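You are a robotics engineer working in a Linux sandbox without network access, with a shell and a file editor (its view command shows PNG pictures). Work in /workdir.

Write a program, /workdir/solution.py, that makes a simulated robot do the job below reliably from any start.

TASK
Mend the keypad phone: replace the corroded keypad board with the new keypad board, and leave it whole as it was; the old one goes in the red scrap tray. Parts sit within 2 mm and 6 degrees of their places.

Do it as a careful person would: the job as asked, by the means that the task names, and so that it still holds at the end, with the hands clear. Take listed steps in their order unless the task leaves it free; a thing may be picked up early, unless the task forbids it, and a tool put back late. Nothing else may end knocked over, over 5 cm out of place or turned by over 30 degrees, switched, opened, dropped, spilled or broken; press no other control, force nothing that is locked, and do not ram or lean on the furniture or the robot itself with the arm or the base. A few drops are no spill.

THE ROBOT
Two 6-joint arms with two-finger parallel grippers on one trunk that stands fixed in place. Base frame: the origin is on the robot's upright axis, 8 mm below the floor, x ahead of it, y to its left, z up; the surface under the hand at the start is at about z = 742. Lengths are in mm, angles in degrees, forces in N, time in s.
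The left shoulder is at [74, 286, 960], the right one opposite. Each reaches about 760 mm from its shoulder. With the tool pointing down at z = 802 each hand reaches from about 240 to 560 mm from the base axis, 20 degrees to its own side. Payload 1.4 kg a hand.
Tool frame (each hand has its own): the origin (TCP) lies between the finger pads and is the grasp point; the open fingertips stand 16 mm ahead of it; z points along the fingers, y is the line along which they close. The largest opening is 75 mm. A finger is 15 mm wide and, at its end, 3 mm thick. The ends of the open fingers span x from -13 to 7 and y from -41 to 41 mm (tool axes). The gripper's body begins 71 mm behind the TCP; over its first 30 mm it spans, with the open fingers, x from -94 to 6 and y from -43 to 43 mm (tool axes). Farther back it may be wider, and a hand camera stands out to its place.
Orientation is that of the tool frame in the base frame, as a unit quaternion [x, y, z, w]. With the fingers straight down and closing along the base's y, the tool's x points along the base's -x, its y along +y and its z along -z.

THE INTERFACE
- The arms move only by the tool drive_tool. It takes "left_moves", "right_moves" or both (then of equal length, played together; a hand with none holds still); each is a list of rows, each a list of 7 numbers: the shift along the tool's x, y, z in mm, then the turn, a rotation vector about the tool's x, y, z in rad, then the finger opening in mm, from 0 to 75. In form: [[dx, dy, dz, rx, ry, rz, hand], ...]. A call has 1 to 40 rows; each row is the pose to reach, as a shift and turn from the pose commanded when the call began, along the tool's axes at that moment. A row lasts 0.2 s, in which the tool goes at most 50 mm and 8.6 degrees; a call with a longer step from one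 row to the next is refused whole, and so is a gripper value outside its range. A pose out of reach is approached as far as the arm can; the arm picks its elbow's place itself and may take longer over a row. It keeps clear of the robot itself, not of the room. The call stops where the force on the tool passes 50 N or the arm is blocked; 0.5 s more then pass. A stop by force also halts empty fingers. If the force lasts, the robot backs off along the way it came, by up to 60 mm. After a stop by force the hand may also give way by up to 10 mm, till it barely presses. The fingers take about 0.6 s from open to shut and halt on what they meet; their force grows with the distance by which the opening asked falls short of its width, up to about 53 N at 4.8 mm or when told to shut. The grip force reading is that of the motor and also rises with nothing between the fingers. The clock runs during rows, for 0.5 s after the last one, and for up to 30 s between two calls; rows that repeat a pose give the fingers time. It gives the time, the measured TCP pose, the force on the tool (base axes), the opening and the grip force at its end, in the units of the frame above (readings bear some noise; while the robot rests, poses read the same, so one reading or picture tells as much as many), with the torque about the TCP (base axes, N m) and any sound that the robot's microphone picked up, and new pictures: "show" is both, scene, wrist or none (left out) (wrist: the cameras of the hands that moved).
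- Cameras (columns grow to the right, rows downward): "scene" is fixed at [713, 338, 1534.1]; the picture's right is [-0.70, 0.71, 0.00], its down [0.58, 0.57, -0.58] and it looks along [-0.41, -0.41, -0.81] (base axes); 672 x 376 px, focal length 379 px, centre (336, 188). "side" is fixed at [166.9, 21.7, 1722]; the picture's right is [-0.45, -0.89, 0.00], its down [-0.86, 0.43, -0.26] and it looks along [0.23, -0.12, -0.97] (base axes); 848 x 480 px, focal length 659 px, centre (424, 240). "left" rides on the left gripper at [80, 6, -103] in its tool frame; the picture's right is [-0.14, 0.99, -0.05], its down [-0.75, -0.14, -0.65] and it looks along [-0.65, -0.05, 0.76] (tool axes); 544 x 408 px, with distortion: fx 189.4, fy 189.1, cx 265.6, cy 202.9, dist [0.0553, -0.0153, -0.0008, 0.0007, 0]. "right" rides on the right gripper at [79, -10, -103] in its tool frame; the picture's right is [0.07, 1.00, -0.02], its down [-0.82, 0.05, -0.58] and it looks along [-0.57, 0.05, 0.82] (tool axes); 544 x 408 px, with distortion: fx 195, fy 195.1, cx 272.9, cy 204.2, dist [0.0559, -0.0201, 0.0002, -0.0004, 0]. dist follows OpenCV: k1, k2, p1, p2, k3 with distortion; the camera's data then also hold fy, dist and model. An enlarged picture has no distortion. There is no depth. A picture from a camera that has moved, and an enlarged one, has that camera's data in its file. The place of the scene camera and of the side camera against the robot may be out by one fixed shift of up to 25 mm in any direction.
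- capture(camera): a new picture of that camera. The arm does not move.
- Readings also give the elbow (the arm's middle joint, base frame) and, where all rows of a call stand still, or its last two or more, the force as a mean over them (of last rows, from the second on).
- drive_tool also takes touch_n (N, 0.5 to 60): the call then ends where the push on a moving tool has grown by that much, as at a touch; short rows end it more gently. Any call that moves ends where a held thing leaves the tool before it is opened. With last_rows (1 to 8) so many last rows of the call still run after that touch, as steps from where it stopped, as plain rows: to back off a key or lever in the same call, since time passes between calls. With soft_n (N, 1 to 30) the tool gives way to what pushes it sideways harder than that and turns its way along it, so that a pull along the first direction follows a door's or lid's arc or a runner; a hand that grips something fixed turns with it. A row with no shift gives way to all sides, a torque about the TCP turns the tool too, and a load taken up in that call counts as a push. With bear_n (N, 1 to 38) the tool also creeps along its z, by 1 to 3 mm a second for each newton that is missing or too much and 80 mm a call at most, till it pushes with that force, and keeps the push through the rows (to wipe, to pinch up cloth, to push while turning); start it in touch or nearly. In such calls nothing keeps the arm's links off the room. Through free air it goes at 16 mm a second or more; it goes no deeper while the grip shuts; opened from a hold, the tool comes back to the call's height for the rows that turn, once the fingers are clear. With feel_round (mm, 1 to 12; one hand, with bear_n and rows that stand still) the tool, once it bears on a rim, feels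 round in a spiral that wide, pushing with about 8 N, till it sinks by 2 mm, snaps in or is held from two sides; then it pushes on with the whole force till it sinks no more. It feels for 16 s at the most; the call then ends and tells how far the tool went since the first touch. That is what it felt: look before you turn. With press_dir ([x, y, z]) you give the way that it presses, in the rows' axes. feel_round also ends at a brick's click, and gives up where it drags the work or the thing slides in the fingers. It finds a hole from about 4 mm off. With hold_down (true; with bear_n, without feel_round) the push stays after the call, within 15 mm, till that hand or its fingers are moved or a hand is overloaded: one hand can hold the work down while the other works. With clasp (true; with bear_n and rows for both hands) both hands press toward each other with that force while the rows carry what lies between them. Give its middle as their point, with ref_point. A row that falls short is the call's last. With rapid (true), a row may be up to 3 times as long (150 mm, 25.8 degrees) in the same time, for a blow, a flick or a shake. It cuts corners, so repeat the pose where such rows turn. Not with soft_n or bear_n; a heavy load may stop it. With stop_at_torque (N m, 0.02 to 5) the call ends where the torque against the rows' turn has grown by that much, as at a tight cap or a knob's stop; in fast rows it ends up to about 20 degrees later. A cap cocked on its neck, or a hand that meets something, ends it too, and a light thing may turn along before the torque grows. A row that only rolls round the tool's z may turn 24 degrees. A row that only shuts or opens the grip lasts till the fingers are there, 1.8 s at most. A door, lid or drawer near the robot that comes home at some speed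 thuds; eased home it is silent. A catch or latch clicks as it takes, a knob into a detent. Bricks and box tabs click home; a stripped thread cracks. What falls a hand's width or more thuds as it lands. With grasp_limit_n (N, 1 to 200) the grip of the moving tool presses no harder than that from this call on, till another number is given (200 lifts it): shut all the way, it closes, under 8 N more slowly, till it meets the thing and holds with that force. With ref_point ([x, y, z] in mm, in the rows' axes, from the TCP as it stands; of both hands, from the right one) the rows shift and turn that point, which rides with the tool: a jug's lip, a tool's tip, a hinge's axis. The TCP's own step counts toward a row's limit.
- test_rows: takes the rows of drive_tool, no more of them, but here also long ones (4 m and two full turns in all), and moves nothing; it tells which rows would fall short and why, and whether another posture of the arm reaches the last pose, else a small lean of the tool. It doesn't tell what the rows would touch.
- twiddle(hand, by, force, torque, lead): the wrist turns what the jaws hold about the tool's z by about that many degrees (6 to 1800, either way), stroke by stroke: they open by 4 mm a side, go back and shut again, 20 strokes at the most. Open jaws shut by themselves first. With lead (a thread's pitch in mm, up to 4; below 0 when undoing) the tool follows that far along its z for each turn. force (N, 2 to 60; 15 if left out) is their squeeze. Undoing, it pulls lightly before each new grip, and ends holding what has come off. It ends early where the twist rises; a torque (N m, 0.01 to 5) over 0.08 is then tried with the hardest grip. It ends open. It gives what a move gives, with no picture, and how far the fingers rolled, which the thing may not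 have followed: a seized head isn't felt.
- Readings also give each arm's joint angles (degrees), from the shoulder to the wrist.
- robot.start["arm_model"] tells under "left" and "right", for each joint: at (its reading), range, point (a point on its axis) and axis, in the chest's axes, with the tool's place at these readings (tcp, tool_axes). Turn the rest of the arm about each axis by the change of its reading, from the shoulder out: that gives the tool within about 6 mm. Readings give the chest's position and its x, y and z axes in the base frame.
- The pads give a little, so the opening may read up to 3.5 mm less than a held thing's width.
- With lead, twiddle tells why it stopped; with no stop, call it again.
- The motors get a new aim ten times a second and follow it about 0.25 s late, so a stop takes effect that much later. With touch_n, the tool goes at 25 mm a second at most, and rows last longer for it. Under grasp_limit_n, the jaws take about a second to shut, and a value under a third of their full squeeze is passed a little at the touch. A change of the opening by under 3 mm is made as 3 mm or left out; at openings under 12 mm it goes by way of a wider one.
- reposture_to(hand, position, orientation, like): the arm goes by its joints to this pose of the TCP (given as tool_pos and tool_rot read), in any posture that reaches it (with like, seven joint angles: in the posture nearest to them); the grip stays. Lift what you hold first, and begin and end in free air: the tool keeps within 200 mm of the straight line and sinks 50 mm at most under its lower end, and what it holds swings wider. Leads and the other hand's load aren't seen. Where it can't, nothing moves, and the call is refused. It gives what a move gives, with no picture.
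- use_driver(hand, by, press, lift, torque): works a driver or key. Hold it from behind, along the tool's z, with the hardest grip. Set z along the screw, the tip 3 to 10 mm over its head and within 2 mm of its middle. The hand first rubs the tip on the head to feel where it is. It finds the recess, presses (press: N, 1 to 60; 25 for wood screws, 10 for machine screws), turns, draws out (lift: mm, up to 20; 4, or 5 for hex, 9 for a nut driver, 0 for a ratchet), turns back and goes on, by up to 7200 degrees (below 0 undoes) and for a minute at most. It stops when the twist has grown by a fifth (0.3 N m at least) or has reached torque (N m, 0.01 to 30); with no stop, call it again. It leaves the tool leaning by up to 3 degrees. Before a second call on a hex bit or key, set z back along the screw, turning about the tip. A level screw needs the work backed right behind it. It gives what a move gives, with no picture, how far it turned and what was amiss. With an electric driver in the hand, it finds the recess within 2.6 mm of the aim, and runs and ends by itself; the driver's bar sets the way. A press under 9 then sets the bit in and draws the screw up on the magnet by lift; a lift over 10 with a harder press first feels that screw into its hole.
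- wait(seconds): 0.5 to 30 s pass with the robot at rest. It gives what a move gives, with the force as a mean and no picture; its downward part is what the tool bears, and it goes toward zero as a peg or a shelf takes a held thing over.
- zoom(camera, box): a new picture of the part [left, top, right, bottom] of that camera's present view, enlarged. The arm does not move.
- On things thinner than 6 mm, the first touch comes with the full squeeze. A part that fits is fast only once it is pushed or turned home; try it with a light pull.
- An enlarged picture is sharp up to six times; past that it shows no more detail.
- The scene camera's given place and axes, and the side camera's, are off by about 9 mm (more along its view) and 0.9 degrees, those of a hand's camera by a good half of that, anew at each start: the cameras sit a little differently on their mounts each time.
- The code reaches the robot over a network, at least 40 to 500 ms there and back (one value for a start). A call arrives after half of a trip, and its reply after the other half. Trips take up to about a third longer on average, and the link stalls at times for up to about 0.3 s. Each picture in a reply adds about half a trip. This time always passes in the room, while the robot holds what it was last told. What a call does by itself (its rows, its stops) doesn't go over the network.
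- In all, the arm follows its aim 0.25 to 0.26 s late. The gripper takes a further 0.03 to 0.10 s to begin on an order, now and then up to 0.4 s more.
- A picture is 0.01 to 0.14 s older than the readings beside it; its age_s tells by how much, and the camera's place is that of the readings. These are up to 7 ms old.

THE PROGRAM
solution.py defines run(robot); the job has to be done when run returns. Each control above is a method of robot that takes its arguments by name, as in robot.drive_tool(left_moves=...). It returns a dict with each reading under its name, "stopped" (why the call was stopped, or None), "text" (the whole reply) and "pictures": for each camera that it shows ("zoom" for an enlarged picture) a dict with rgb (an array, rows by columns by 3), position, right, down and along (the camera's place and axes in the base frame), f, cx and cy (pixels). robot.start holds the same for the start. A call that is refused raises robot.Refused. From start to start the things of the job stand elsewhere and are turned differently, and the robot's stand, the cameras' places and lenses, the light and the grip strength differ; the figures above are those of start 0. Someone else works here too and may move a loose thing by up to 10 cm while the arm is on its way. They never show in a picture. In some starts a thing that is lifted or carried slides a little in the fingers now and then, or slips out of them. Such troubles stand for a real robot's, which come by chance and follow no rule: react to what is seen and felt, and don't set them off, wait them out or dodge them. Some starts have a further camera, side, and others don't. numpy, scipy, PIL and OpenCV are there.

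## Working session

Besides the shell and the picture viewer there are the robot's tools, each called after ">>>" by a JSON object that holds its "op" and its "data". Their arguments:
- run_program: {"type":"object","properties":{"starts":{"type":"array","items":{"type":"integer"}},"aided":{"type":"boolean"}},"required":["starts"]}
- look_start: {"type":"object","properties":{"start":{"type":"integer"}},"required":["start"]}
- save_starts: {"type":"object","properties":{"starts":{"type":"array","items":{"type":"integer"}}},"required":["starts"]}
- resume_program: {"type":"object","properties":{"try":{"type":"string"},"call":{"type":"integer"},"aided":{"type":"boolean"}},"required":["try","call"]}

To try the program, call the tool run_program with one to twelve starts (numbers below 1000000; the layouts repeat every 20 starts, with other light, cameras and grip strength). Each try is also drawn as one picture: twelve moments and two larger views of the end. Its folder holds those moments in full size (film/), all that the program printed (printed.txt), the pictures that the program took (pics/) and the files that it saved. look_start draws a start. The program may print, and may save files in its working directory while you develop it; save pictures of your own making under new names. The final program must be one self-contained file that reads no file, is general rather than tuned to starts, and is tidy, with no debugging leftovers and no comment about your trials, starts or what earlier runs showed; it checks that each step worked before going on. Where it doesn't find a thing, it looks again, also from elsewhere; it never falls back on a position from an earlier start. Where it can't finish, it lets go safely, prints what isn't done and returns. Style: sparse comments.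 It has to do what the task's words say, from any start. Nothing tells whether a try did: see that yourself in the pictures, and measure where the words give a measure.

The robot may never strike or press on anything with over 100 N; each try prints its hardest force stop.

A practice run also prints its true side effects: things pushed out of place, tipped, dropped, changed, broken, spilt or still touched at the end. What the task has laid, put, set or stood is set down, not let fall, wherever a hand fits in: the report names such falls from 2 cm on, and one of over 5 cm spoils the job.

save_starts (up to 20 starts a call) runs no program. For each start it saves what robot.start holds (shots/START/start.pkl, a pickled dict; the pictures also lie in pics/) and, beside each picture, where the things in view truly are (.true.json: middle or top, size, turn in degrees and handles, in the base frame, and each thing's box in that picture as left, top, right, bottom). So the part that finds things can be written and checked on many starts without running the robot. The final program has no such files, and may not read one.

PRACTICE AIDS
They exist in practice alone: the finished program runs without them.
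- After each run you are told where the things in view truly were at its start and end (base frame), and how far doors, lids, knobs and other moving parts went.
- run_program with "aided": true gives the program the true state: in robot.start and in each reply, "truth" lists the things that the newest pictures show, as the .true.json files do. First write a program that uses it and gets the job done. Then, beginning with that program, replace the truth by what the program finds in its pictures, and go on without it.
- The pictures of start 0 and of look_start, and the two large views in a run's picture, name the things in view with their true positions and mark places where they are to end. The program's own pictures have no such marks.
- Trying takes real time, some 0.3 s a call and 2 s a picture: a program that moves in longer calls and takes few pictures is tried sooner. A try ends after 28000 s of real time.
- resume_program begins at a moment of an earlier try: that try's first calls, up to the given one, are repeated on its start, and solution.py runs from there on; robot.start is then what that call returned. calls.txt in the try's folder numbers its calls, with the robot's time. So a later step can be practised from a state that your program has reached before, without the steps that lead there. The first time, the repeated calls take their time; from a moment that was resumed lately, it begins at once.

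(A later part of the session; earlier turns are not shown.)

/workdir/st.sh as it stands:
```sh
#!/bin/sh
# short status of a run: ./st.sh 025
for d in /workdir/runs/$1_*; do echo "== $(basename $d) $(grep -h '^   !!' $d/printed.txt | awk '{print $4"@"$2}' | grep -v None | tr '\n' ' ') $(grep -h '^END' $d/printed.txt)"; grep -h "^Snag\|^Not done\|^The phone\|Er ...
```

>>> {"op": "run_program", "data": {"starts": [12,4,0]}}

```text
start 12: the program ran to its end; ended at 843 s after 680 calls; force stops 0; side effects: none; picture: runs/025_start12/film.png
truly, at the start (base frame, mm): new keypad board middle [484.0, -292.0, 740.0], turned -101.0 degrees; grey rubber keypad middle [352.0, -21.0, 758.0], turned -96.0 degrees; small phone display middle [396.0, -25.0, 757.0], turned -96.0 degrees; black back shell middle [374.0, -23.0, 747.0], turned -96.0 degrees; orange front cover middle [374.0, -23.0, 753.0], turned -96.0 degrees; scrap top [431.0, 319.0, 734.0], turned -113.0 degrees; narrow board rest middle [486.0, -293.0, 734.0], turned -76.0 degrees; leaflet middle [613.0, -21.0, 858.0], turned -100.0 degrees; red scrap tray middle [431.0, 319.0, 742.0], turned -113.0 degrees
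truly, at the end (base frame, mm): new keypad board middle [484.0, -292.0, 740.0], turned -101.0 degrees; white mid frame middle [367.0, 83.0, 733.0], turned -96.0 degrees; grey rubber keypad middle [342.0, -77.0, 740.0], turned -97.0 degrees; small phone display middle [389.0, 81.0, 737.0], turned -96.0 degrees; gold earpiece middle [417.0, 77.0, 737.0], turned -96.0 degrees; black back shell middle [374.0, -23.0, 746.0], turned -96.0 degrees; orange front cover middle [361.0, -126.0, 739.0], turned -96.0 degrees; corroded keypad board middle [431.0, 320.0, 736.0], turned -113.0 degrees; scrap top [431.0, 320.0, 734.0], turned -113.0 degrees; red scrap tray middle [431.0, 320.0, 742.0], turned -113.0 degrees; narrow board rest middle [486.0, -293.0, 734.0], turned -76.0 degrees; coiled cable middle [413.0, 679.0, 901.0]; privacy film pack middle [54.0, -673.0, 639.0], turned -6.0 degrees
truly, parts that move: bottom right small parts cabinet drawer slides from 0 (shut) to 125 (open) mm: 0 at the start, 0 to 0 on the way, 0 at the end; third right small parts cabinet drawer slides from 0 (shut) to 125 (open) mm: 0 at the start, 0 to 0 on the way, 0 at the end; second right small parts cabinet drawer slides from 0 (shut) to 125 (open) mm: 0 at the start, 0 to 0 on the way, 0 at the end
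0 F [ 1.5 -0.5  0.5] 
> spot right corroded board t 838
   v270 r corroded board r 14 q 0.21 [5.4 2.8 4.4 0.3 0.8 2.4] (369.4,-117.5,739.3 y-5.2 t0.9)
   v270 r corroded board r 14 q 0.36 [-2.9 -1.2  6.5  1.7  0.7  0.9] (366.7,-118.8,741.4 y173.3 t1.8)
   v271 r corroded board r 14 q 0.14 [  4.9   2.    3.4  -2.    1.  -12. ] (170.3,-613.3,738.4 y-99.1 t2.2)
   v271 r corroded board r 14 q 0.12 [ -5.   -2.    3.3   1.9  -1.  -12. ] (170.3,-613.5,738.2 y80.9 t2.1)
   v272 r corroded board r 14 q 0.05 [ 1.8  3.4  1.4  1.1 -0.6  4.4] (684.0,157.1,736.3 y60.7 t1.2)
   v272 r corroded board r 14 q 0.12 [-0.6 -1.7 -1.2 -0.5 -0.8  3.3] (684.6,155.1,733.7 y-120.3 t1.0)
Snag: the corroded board isn't found.
> empty_hands t 838
Not done: putting the corroded board in the tray, fitting the new board, putting the frame back, putting the cover back, pressing the cover home.
    go r (250.0,-400.0,918.9 y0.0 t0.0) err [ 3.6 -1.6  0.1] [ 0.3 -0.2 -0. ] short 0.1 F [ 0.6 -0.3  0.5] 
END t 843 cpu 33

start 4: the program ran to its end; ended at 489 s after 212 calls; force stops 0; side effects: none; picture: runs/025_start4/film.png
truly, at the start (base frame, mm): new keypad board middle [321.0, -403.0, 753.0], turned -95.0 degrees; grey rubber keypad middle [269.0, -70.0, 772.0], turned -95.0 degrees; small phone display middle [314.0, -74.0, 770.0], turned -95.0 degrees; black back shell middle [292.0, -72.0, 760.0], turned -95.0 degrees; orange front cover middle [292.0, -72.0, 767.0], turned -95.0 degrees; scrap top [400.0, 220.0, 747.0], turned -148.0 degrees; leaflet middle [516.0, -99.0, 870.0], turned -102.0 degrees; narrow board rest middle [327.0, -401.0, 748.0], turned -95.0 degrees; red scrap tray middle [400.0, 220.0, 755.0], turned -148.0 degrees
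truly, at the end (base frame, mm): new keypad board middle [293.0, -72.0, 762.0], turned -95.0 degrees; white mid frame middle [293.0, -72.0, 766.0], turned -95.0 degrees; grey rubber keypad middle [256.0, -113.0, 757.0], turned -87.0 degrees; small phone display middle [315.0, -75.0, 770.0], turned -95.0 degrees; gold earpiece middle [342.0, -77.0, 770.0], turned -95.0 degrees; black back shell middle [292.0, -72.0, 760.0], turned -95.0 degrees; orange front cover middle [281.0, -171.0, 753.0], turned -94.0 degrees; corroded keypad board middle [403.0, 220.0, 749.0], turned -148.0 degrees; scrap top [400.0, 220.0, 747.0], turned -148.0 degrees; narrow board rest middle [327.0, -401.0, 748.0], turned -95.0 degrees; coiled cable middle [347.0, 634.0, 915.0]; red scrap tray middle [400.0, 220.0, 755.0], turned -148.0 degrees; bottom right small parts cabinet drawer middle [537.0, 644.0, 937.0], slid to 0.0 (shut 0.0, open 125.0); third right small parts cabinet drawer middle [537.0, 644.0, 1010.0], slid to 0.0 (shut 0.0, open 125.0); second right small parts cabinet drawer middle [537.0, 644.0, 1083.0], slid to 0.0 (shut 0.0, open 125.0); leaflet middle [516.0, -99.0, 870.0], turned -102.0 degrees
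truly, parts that move: bottom right small parts cabinet drawer slides from 0 (shut) to 125 (open) mm: 0 at the start, 0 to 0 on the way, 0 at the end; third right small parts cabinet drawer slides from 0 (shut) to 125 (open) mm: 0 at the start, 0 to 0 on the way, 0 at the end; second right small parts cabinet drawer slides from 0 (shut) to 125 (open) mm: 0 at the start, 0 to 0 on the way, 0 at the end
lder r 4 q 0.86 [ 1.3 -0.9  0.1 -0.1  0.2  0. ] (283.7,-77.2,744.9 y-5.2 t0.2)
   v063 l mid frame r 4 q 0.79 [ 0.  -0.   0.1  0.2 -0.   0. ] (283.0,-76.5,757.0 y-5.4 t0.2)
     in holder mid frame [ 0.5 -0.2 -0.   0.   0.2 -0.1] [0.7 0.2]
> install front cover t 470
Snag: no way is found to carry the front cover.
> empty_hands t 470
> install front cover t 472
Snag: no way is found to carry the front cover.
> empty_hands t 472
> install front cover t 475
Snag: no way is found to carry the front cover.
> empty_hands t 475
> install front cover t 477
Snag: no way is found to carry the front cover.
> empty_hands t 477
> install front cover t 479
Snag: no way is found to carry the front cover.
> empty_hands t 479
> install front cover t 481
Snag: no way is found to carry the front cover.
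> empty_hands t 481
Not done: putting the cover back, pressing the cover home.
    go l (250.0,400.0,926.7 y0.0 t0.0) err [-0.9 -0.8 -1.5] [ 0.1 -0.3 -0.1] short -1.5 F [-1.7 -1.5  0.6] 
END t 488 cpu 9

start 0: the program ran to its end; ended at 533 s after 214 calls; force stops 0; side effects: none; picture: runs/025_start0/film.png
truly, at the start (base frame, mm): new keypad board middle [394.0, -358.0, 752.0], turned 97.0 degrees; grey rubber keypad middle [374.0, -99.0, 772.0], turned -101.0 degrees; small phone display middle [420.0, -108.0, 770.0], turned -101.0 degrees; black back shell middle [398.0, -104.0, 759.0], turned -101.0 degrees; orange front cover middle [398.0, -104.0, 766.0], turned -101.0 degrees; scrap top [499.0, 174.0, 746.0], turned -106.0 degrees; narrow board rest middle [389.0, -360.0, 746.0], turned -90.0 degrees; red scrap tray middle [499.0, 174.0, 755.0], turned -106.0 degrees; leaflet middle [632.0, -152.0, 877.0], turned -102.0 degrees
truly, at the end (base frame, mm): new keypad board middle [398.0, -104.0, 761.0], turned -101.0 degrees; white mid frame middle [398.0, -104.0, 766.0], turned -101.0 degrees; grey rubber keypad middle [365.0, -145.0, 755.0], turned -101.0 degrees; small phone display middle [420.0, -108.0, 770.0], turned -101.0 degrees; gold earpiece middle [448.0, -113.0, 770.0], turned -101.0 degrees; black back shell middle [398.0, -104.0, 759.0], turned -101.0 degrees; orange front cover middle [398.0, -104.0, 766.0], turned -101.0 degrees; corroded keypad board middle [502.0, 174.0, 748.0], turned -106.0 degrees; scrap top [500.0, 174.0, 746.0], turned -106.0 degrees; narrow board rest middle [389.0, -360.0, 746.0], turned -90.0 degrees; red scrap tray middle [500.0, 174.0, 755.0], turned -106.0 degrees
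-87.8,754.1 y-8.2 t0.1)
     in holder front cover [ 0.1  0.4  1.3 -0.   0.1  0.3] [0.8 1.4]
    go r (414.1,-88.9,790.4 y-8.5 t0.0) err [-0.3  1.3  2.5] [-0.2  0.1 -0.2] short 2.5 F [-1.3 -1.1 -0.2] se
   !! 521 right snap None [ 0.4  0.2 -0.2]
    go r (414.1,-88.9,785.4 y-8.5 t0.0) err [1.4 0.7 1.9] [-0.1 -0.2 -0. ] short 1.9 F [ 0.4  0.2 -0.2] seto
   bear right 16 [ 0.   0.8 15.4]
   bear right 0 [ 0.6 -0.1  1.5]
    go r (414.1,-88.9,799.4 y-8.5 t0.0) err [-3.  -1.2 -9.3] [ 0.5  0.7 -0. ] short -9.0 F [ 1.4  0.4 -1.3] 
   fingers 75 75.0
   v066 r phone holder r 4 q 0.92 [-0.6  0.3 -0.1 -0.2  0.3  0. ] (408.6,-87.8,746.0 y-8.4 t0.3)
   v066 r front cover r 4 q 0.79 [-0.3 -0.5 -1.1 -0.2 -0.1 -0.2] (409.0,-88.2,753.0 y-8.4 t0.2)
     in holder front cover [-0.2 -0.   0.2 -0.2 -0.   0.1] [0.3 0.3]
The phone is mended and the corroded board is in the scrap tray.
    go r (250.0,-400.0,928.1 y0.0 t0.0) err [-1.9  0.8 -3.2] [0.  0.7 0.2] short -3.0 F [-0.8  0.4 -0.8] 
END t 533 cpu 8
```

```bash
cd /workdir && ./st.sh 025; grep -h "^> \(stance\|keys\)" runs/025*/printed.txt
```

```text
== 025_start0 pop@113 snap@521  END t 533 cpu 8
      1 Snag: the holder isn't seen.
      1 The phone is mended and the corroded board is in the scrap tray.
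== 025_start12 pop@114  END t 843 cpu 33
      1 Snag: the holder isn't seen.
      1 Snag: the corroded board isn't seen where it was put.
      5 Snag: the corroded board isn't found.
      1 Not done: putting the corroded board in the tray, fitting the new board, putting the frame back, putting the cover back, pressing the cover home.
== 025_start4 pop@106  END t 488 cpu 9
      1 Snag: the holder isn't seen.
      1 Snag: the left arm stopped: stopped in row 6 (left hand): the held thing left the tool; the commanded pose is now the measured one.
      6 Snag: no way is found to carry the front cover.
      1 Not done: putting the cover back, pressing the cover home.
> stance right (42.0,0.0,20.0 y0.0 t0.0) (376.6,-71.8,780.3 y27.3 t55.0)
> stance right (40.7,0.0,20.0 y0.0 t0.0) (341.8,-6.8,771.1 y30.3 t55.0)
> stance right (42.5,0.0,18.2 y0.0 t12.0) (252.0,-63.7,782.0 y47.5 t40.0)
```

```bash
cd /workdir && wc -l src/*.py dev.py && cat mk.sh st.sh
```

```text
   90 src/a_geom.py
  114 src/b_shapes.py
  160 src/c_vision.py
  201 src/d_hand.py
  292 src/e_eyes.py
  322 src/f_job.py
   56 dev.py
 1235 total
#!/bin/sh
cd /workdir; cat src/*.py > final.py; if [ "$1" = f ]; then cp final.py solution.py; else cat final.py dev.py > solution.py; fi; python3 -c "import solution"
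#!/bin/sh
# short status of a run: ./st.sh 025
for d in /workdir/runs/$1_*; do echo "== $(basename $d) $(grep -h '^   !!' $d/printed.txt | awk '{print $4"@"$2}' | grep -v None | tr '\n' ' ') $(grep -h '^END' $d/printed.txt)"; grep -h "^Snag\|^Not done\|^The phone\|Error\|^CRASH" $d/printed.txt | cut -c1-150 | uniq -c; done
```

```bash
cd /workdir && cat src/a_geom.py src/b_shapes.py src/c_vision.py
```

```text
"""Replace the keypad board of the phone. Lengths are in mm, poses are 4 x 4 matrices."""
from contextlib import contextmanager, nullcontext, suppress
from itertools import product

import cv2
import numpy as np
from scipy.optimize import least_squares
from scipy.spatial.transform import Rotation


class Trouble(Exception):
    pass


# ---------------------------------------------------------------- geometry

def pose(p=(0, 0, 0), turn=(0, 0, 0)):
    T = np.eye(4)
    T[:3, :3] = cv2.Rodrigues(np.radians(turn))[0]
    T[:3, 3] = p
    return T


def flat(x=0.0, y=0.0, z=0.0, yaw=0.0):
    return pose((x, y, z), (0, 0, yaw))


def raised(T, by):
    return flat(z=by) @ T


def inv(T):
    out = np.eye(4)
    out[:3, :3] = T[:3, :3].T
    out[:3, 3] = -T[:3, :3].T @ T[:3, 3]
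    return out


def apply(T, P):
    return np.asarray(P, float) @ T[:3, :3].T + T[:3, 3]


def scaled(T, factor):
    out = T.copy()
    out[:3, 3] *= factor
    return out


def rotvec(T):
    return Rotation.from_matrix(T[:3, :3]).as_rotvec()


def yaw_of(T):
    return np.degrees(np.arctan2(T[1, 0], T[0, 0]))


def tilt_of(T):
    return np.degrees(np.arccos(np.clip(T[2, 2], -1, 1)))


def levelled(T):
    return flat(*T[:3, 3], yaw_of(T))


def wrap(angle):
    return (angle + 180) % 360 - 180


def gap(A, B):
    """Shift (mm) and turn (degrees) that lead from A to B, in A's axes."""
    D = inv(A) @ B
    return np.r_[D[:3, 3], np.degrees(rotvec(D))]


def nudged(T, d):
    return T @ pose(d[:3], d[3:])


def apart(A, B):
    return np.linalg.norm(A[:2, 3] - B[:2, 3])


def corners(lo, hi):
    return np.array(list(product(*zip(lo, hi))), float)


def grid(*axes):
    return np.stack(np.meshgrid(*axes), -1).reshape(-1, len(axes))


# ---------------------------------------------------------------- what the things look like
# A shape is a table of edge points: place, tangent, outward normal, height of the wall below, tone.
# A tone weighs log R, G, B so that the inside of the edge scores higher than the outside.
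# Sizes are nominal, x points to the display end; the true scale is measured at run time.

DARK = (-1 / 3, -1 / 3, -1 / 3)
PALE = (1, 0, 0)
GREY = (1.4, -0.8, -0.6)
RED = (1, -0.7, -0.3)
ORANGE = (0.8, -0.3, -0.5)
GOLD = (0.7, 0, -0.7)
GREEN = (-0.4, 1.2, -0.8)
OLIVE = (0.5, 0.7, -1.0)


def line(a, b, z, tone, wall=0.0, step=2.0):
    a, d = np.array(a, float), np.subtract(b, a)
    n = max(1, round(np.linalg.norm(d) / step))
    tx, ty = d / np.linalg.norm(d)
    return [[*(a + d * (i + 0.5) / n), z, tx, ty, 0, ty, -tx, 0, wall, *tone] for i in range(n)]


def rect(x0, x1, y0, y1, z, tone, wall=0.0, r=1.0, step=2.0):
    sides = [((x0 + r, y0), (x1 - r, y0)), ((x1, y0 + r), (x1, y1 - r)),
             ((x1 - r, y1), (x0 + r, y1)), ((x0, y1 - r), (x0, y0 + r))]
    return [row for a, b in sides for row in line(a, b, z, tone, wall, step)]


def disc(x, y, r, z, tone, n):
    turns = np.arange(n) * 2 * np.pi / n
    return [[x + r * c, y + r * s, z, -s, c, 0, c, s, 0, 0, *tone] for c, s in zip(np.cos(turns), np.sin(turns))]


def mirrored(rows):
    return [np.multiply(row, [sx, sy, 1] * 3 + [1] * 4) for row in rows for sx in (1, -1) for sy in (1, -1)]


def holder_shape():
    bracket = [((65, 14), (65, 31)), ((64, 32.15), (47, 32.15)), ((45.85, 31), (45.85, 27.5)), ((60.5, 13), (64, 13))]
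    quarter = [row for a, b in bracket for row in line(a, b, 5.1, DARK, 5.1, 1)]
    quarter += line((42, 26), (0, 26), 6, DARK, 6, 3) + line((58.9, 0), (58.9, 11), 6, DARK, 6)
    return rect(-85.15, 85.15, -50.2, 50.2, 0, GREY, r=6, step=3) + mirrored(quarter)


def cover_shape():
    window = np.negative(ORANGE)
    return (rect(-59, 59, -26, 26, 18.1, ORANGE, 18.1, 7) + rect(-44.15, -2.45, -18, 18, 18.1, window, r=3)
            + rect(7.75, 40.55, -16.2, 16.2, 18.1, window, r=2))


def frame_shape():
    return rect(-56.25, 56.25, -22.35, 22.35, 3.4, PALE, 3.4, 4.5, 1.5) + mirrored(disc(51, 16.4, 1.65, 3.4, DARK, 10))


def call_keys_shape():
    return rect(12.4, 19.6, 6.3, 16.9, 9.7, GREEN, r=1.5, step=0.7) + rect(12.4, 19.6, -16.9, -6.3, 9.7, RED, r=1.5, step=0.7)


def keypad_shape():
    return rect(-22.3, 22.3, -19.25, 19.25, 6.6, DARK, 6.6, 10) + call_keys_shape()


def display_shape():
    return rect(-12.9, 18, -15.9, 15.9, 6.1, DARK) + rect(-18.25, -14.35, -9.7, 9.7, 6.1, ORANGE)


def earpiece_shape():
    return rect(-4.15, 4.15, -8.05, 8.05, 6.3, GOLD, 4, 2.5, 0.7) + rect(-2.25, 2.25, -5.8, 5.8, 6.3, np.negative(GOLD), 0, 1.5, 0.7)


def board_shape(tone, pads=False):
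    rows = rect(-54.2, 54.2, -21.3, 21.3, 3.2, tone, 3.2, 4)
    for patch in ((7.6, 31, -15.6, 15.6), (34.75, 44.5, 2.9, 12.6), (36.7, 40.6, -13.6, -1.9)):
        rows += rect(*patch, 3.35, np.negative(tone))
    for i, j in product(range(5 * pads), (-1, 0, 1)):
        rows += disc(-40.63 + 8.7 * i, 11.6 * j, 2.96, 3.35, RED, 4)
    return rows


def tray_shape():
    """Without the far end, so that it fits trays of any length."""
    return [row for a, b in (((-65, -48), (60, -48)), ((60, 48), (-65, 48)), ((-77, 36), (-77, -36)))
            for row in line(a, b, 24, RED, 24)]


def finger_shape(opening):
    outline = np.array([(-40, 1.46, -25.8), (-6, -0.16, 14.1), (7, 0, 15.1), (7, 2.93, 16.2),
                        (7.6, 7.58, -12.2), (7.6, 17.58, -36)]) + (0, opening / 2, 0)
    normals = [(0, -1, 0), (0, -1, 0), (1, 0, 1), (0, 1, 0), (0, 1, 0)]
    rows = [[*(a + (b - a) * (i + 1) / (n + 1)), *((b - a) / np.linalg.norm(b - a)), *normal, 0, *DARK]
            for a, b, normal, n in zip(outline, outline[1:], normals, (16, 8, 6, 14, 10)) for i in range(n)]
    return np.vstack([rows, np.multiply(rows, [1, -1, 1] * 3 + [1] * 4)])


class Thing:
    """Its origin is the middle of its underside. seat: (x, z) of its place in the holder, or on the frame.
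    tip: height of the fingertips when it is gripped. entry: how far over its seat it is free of the phone."""

    def __init__(self, name, shape, size, tone=None, seat=(0, 0), tip=0.0, entry=0.0, squeeze=15, riders=()):
        self.name, self.shape, self.size, self.tone = name, np.array(shape), np.array(size, float), tone
        self.seat, self.tip, self.entry, self.squeeze, self.riders = flat(seat[0], 0, seat[1]), tip, entry, squeeze, riders
        self.lo, self.hi = self.size * (-0.5, -0.5, 0), self.size * (0.5, 0.5, 1)
        self.pose, self.lost = None, False

    def with_riders(self):
        return np.vstack([self.shape] + [r.shape + np.r_[r.seat[:3, 3], np.zeros(10)] for r in self.riders])

    def off(self, goal):
        """How far its corners are from where they would be at the goal: sideways and in height."""
        C = corners(self.lo, self.hi)[::2]
        d = apply(inv(goal) @ self.pose, C) - C
        return np.linalg.norm(d[:, :2], axis=1).max(), np.abs(d[:, 2]).max()


# ---------------------------------------------------------------- pictures

class Picture:
    def __init__(self, data):
        self.rgb = np.ascontiguousarray(data["rgb"])
        self.h, self.w = self.rgb.shape[:2]
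        self.f = np.array([data["f"], data.get("fy", data["f"])])
        self.c = np.array([data["cx"], data["cy"]]) - 0.5
        self.dist = data.get("dist")
        self.pose = pose(data["position"])
        self.pose[:3, :3] = Rotation.from_matrix(np.c_[data["right"], data["down"], data["along"]]).as_matrix()
        self.smooth = cv2.GaussianBlur(self.rgb.astype(np.float32), (0, 0), 0.7)
        self.hidden = np.zeros((self.h, self.w), np.uint8)

    def project(self, P):
        xy = P[..., :2] / np.maximum(P[..., 2:], 1.0)
        if self.dist is not None:
            r2 = np.minimum((xy ** 2).sum(-1, keepdims=True), 3.3)
            xy = xy * (1 + self.dist[0] * r2 + self.dist[1] * r2 ** 2)
        return xy * self.f + self.c

    def sample(self, uv):
        return cv2.remap(self.smooth, uv.astype(np.float32), None, cv2.INTER_LINEAR, borderMode=cv2.BORDER_REPLICATE)

    def shows(self, uv):
        u, v = np.moveaxis(np.round(np.clip(uv, -9, 9999)).astype(int), -1, 0)
        inside = (u > 2) & (v > 2) & (u < self.w - 3) & (v < self.h - 3)
        return inside & (self.hidden[np.clip(v, 0, self.h - 1), np.clip(u, 0, self.w - 1)] == 0)

    def hide(self, P):
        hull = cv2.convexHull(np.clip(self.project(P), -9999, 9999).astype(np.int32))
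        cv2.fillConvexPoly(self.hidden, hull, 1)

    def colours(self, P):
        """Log colours at a 2-d array of points in the room, and whether they are in view."""
        uv = self.project(apply(inv(self.pose), P))
        return np.log(self.sample(uv) + 14), self.shows(uv)


def blobs(pic, thing, table):
    """Poses of the patches on the table that have the thing's tone and size, the likeliest first."""
    cell, x0, y0 = 2.5, 50, -750
    X, Y = np.meshgrid(np.arange(x0, 800, cell), np.arange(y0, -y0, cell))
    colour, seen = pic.colours(np.stack([X, Y, np.full(X.shape, table + 6 + thing.size[2] / 2)], -1))
    if not seen.any():
        return []
    tone = colour @ thing.tone
    found = []
    for level in np.arange(np.percentile(tone[seen], 15), tone[seen].max(), 0.06):
        mask = cv2.morphologyEx(((tone > level) & seen).astype(np.uint8), cv2.MORPH_CLOSE, np.ones((3, 3), np.uint8))
        for contour in cv2.findContours(mask, cv2.RETR_LIST, cv2.CHAIN_APPROX_SIMPLE)[0]:
            (u, v), (a, b), yaw = cv2.minAreaRect(contour)
            ratio = (np.array([max(a, b), min(a, b)]) + 1) * cell / (thing.size[:2] + 0.4 * thing.size[2])
            fill = -cv2.contourArea(contour, True) / (a * b + 1)
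            if 0.75 < ratio[0] < 1.25 and 0.7 < ratio[1] < 1.45 and fill > 0.45:
                found.append((np.abs(np.log(ratio)) @ (2, 1) - fill, x0 + u * cell, y0 + v * cell, yaw + 90 * (a < b)))
    poses = []
    for _, x, y, yaw in sorted(found):
        T = flat(x, y, table + 6, yaw)
        if all(apart(T, other) > 12 for other in poses):
            poses.append(T)
    return poses[:4]


def behind_box(P, T, lo, hi):
    """Which points (camera frame) a box with pose T hides."""
    eye = inv(T)[:3, 3]
    ray = apply(inv(T), P) - eye
    ray[np.abs(ray) < 1e-9] = 1e-9
    a, b = (lo - eye) / ray, (hi - eye) / ray
    enter = np.minimum(a, b).max(1)
    return (enter < np.maximum(a, b).min(1)) & (enter < 1)


class Edges:
    """The edge points of a shape that a picture should show, and where they are found in it."""

    def __init__(self, pic, shape, T, boxes=()):
        eye = inv(T)[:3, 3]
        P = shape[:, 0:3].copy()
        wall_seen = ((eye - P) * shape[:, 6:9]).sum(1) > 0
        P[wall_seen, 2] -= shape[wall_seen, 9]
        C = apply(T, P)
        ok = pic.shows(pic.project(C)) & (C[:, 2] > 20)
        for box in boxes:
            ok &= ~behind_box(C, *box)
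        self.pic, self.P, self.rows = pic, P[ok], shape[ok]
        self.uv = pic.project(C[ok])
        along = pic.project(apply(T, self.P + 0.1 * self.rows[:, 3:6])) - self.uv
        outward = pic.project(apply(T, self.P + 0.1 * self.rows[:, 6:9])) - self.uv
        self.along = along / (np.linalg.norm(along, axis=1, keepdims=True) + 1e-12)
        normal = self.along[:, ::-1] * (1, -1)
        self.normal = normal * np.where((normal * outward).sum(1) < 0, -1, 1)[:, None]

    def profile(self, reach):
        """Along each normal: the offsets, the contrast in the edge's tone, and the plain slope."""
        s = np.arange(-reach - 1.5, reach + 1.51, 0.5)
        uv = self.uv[:, None] + self.normal[:, None] * s[:, None]
        rgb = sum(self.pic.sample(uv + k * self.along[:, None]) for k in (-1.5, 0, 1.5)) / 3
        tone = (np.log(rgb + 14) * self.rows[:, None, 10:13]).sum(-1)
        slope = np.linalg.norm(rgb[:, 1:-5] + rgb[:, 2:-4] - rgb[:, 4:-2] - rgb[:, 5:-1], axis=-1)
        return s[3:-3], tone[:, :-6] - tone[:, 6:], slope

    def match(self, reach):
        s, contrast, slope = self.profile(reach)
        rows = np.arange(len(slope))
        k = (np.sqrt(np.clip(contrast, 0, None)) * np.exp(-0.7 * (s / reach) ** 2)).argmax(1)
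        j = np.clip((slope * (np.abs(s - s[k][:, None]) < 1.1)).argmax(1), 1, len(s) - 2)
        a, b, c = slope[rows, j - 1], slope[rows, j], slope[rows, j + 1]
        offset = s[j] + 0.5 * np.clip((a - c) / np.minimum(2 * (a - 2 * b + c), -1e-6), -1, 1)
        self.target = self.uv + self.normal * offset[:, None]
        self.weight = np.clip((contrast[rows, k] - 0.04) / 0.08, 0, 1) * (k > 0) * (k < len(s) - 1)

    def misfit(self, T):
        return ((self.pic.project(apply(T, self.P)) - self.target) * self.normal).sum(1)

    def jacobian(self, T):
        moved = [self.pic.project(apply(nudged(T, d), self.P)) - self.uv for d in np.eye(6) * 0.01]
        return (np.array(moved) * self.normal).sum(-1).T * 100


def coarse_fit(pic, shape, T, reach, boxes, turning):
    """The best of many shifts and turns of the shape, by the votes of its edge points."""
    e = Edges(pic, shape, T, boxes)
    if len(e.P) < 16:
        return T
    per_mm = pic.f[0] / np.linalg.norm(T[:3, 3])
    s, contrast, _ = e.profile(np.ceil(2.2 * reach * per_mm))
    width = int(reach * per_mm / 6) * 2 + 1
    votes = cv2.blur(cv2.dilate(np.clip(contrast, 0, 0.3).astype(np.float32), np.ones((1, width), np.uint8)), (width, 1))
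    eye = inv(T)[:3, 3]
    ways = np.array([[1, 0, 0, 0, 0, 0], [0, 1, 0, 0, 0, 0], [*eye / np.linalg.norm(eye), 0, 0, 0], [0, 0, 0, 0, 0, 0.7 * turning]])
    steps = grid(*[np.linspace(-reach, reach, n) for n in ((13, 13, 3, 7) if turning else (17, 17, 9, 1))]) @ ways
    k = np.clip(np.rint(2 * (steps @ e.jacobian(T).T - s[0])).astype(int), 0, len(s) - 1)
    score = votes[np.arange(len(e.P)), k].mean(1) - 0.002 * np.linalg.norm(steps, axis=1) / reach
    return nudged(T, steps[score.argmax()])


def fit(pic, shape, T, reach, boxes=(), slack=(10, 10, 10, 5, 5, 8)):
    """The pose of a shape in the camera's frame, and the share of its edge points that agree with it."""
    prior = T
    while reach > 1.5:
        T = coarse_fit(pic, shape, T, reach, boxes, slack[5] > 2)
        reach /= 2.2
    for span, noise in ((7, 2.5), (5, 1.5), (4, 0.9), (3, 0.6), (3, 0.5)):
        e = Edges(pic, shape, T, boxes)
        if len(e.P) < max(16, 0.15 * len(shape)):
            return prior, 0.0
        e.match(span)
        J = e.jacobian(T)
        hold = (3 * noise / np.array(slack, float)) ** 2
        for _ in range(4):
            r = e.misfit(T)
            JW = J.T * (e.weight / (1 + (r / noise) ** 2))
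            T = nudged(T, -np.linalg.solve(JW @ J + np.diag(hold), JW @ r + hold * gap(prior, T)))
    good = (np.abs(r) < 1.2) & (e.weight > 0)
    lengthwise = np.abs(e.rows[:, 6]) < 0.7
    return T, min(good[some].sum() / (some.sum() + 2) for some in (lengthwise, ~lengthwise))
```

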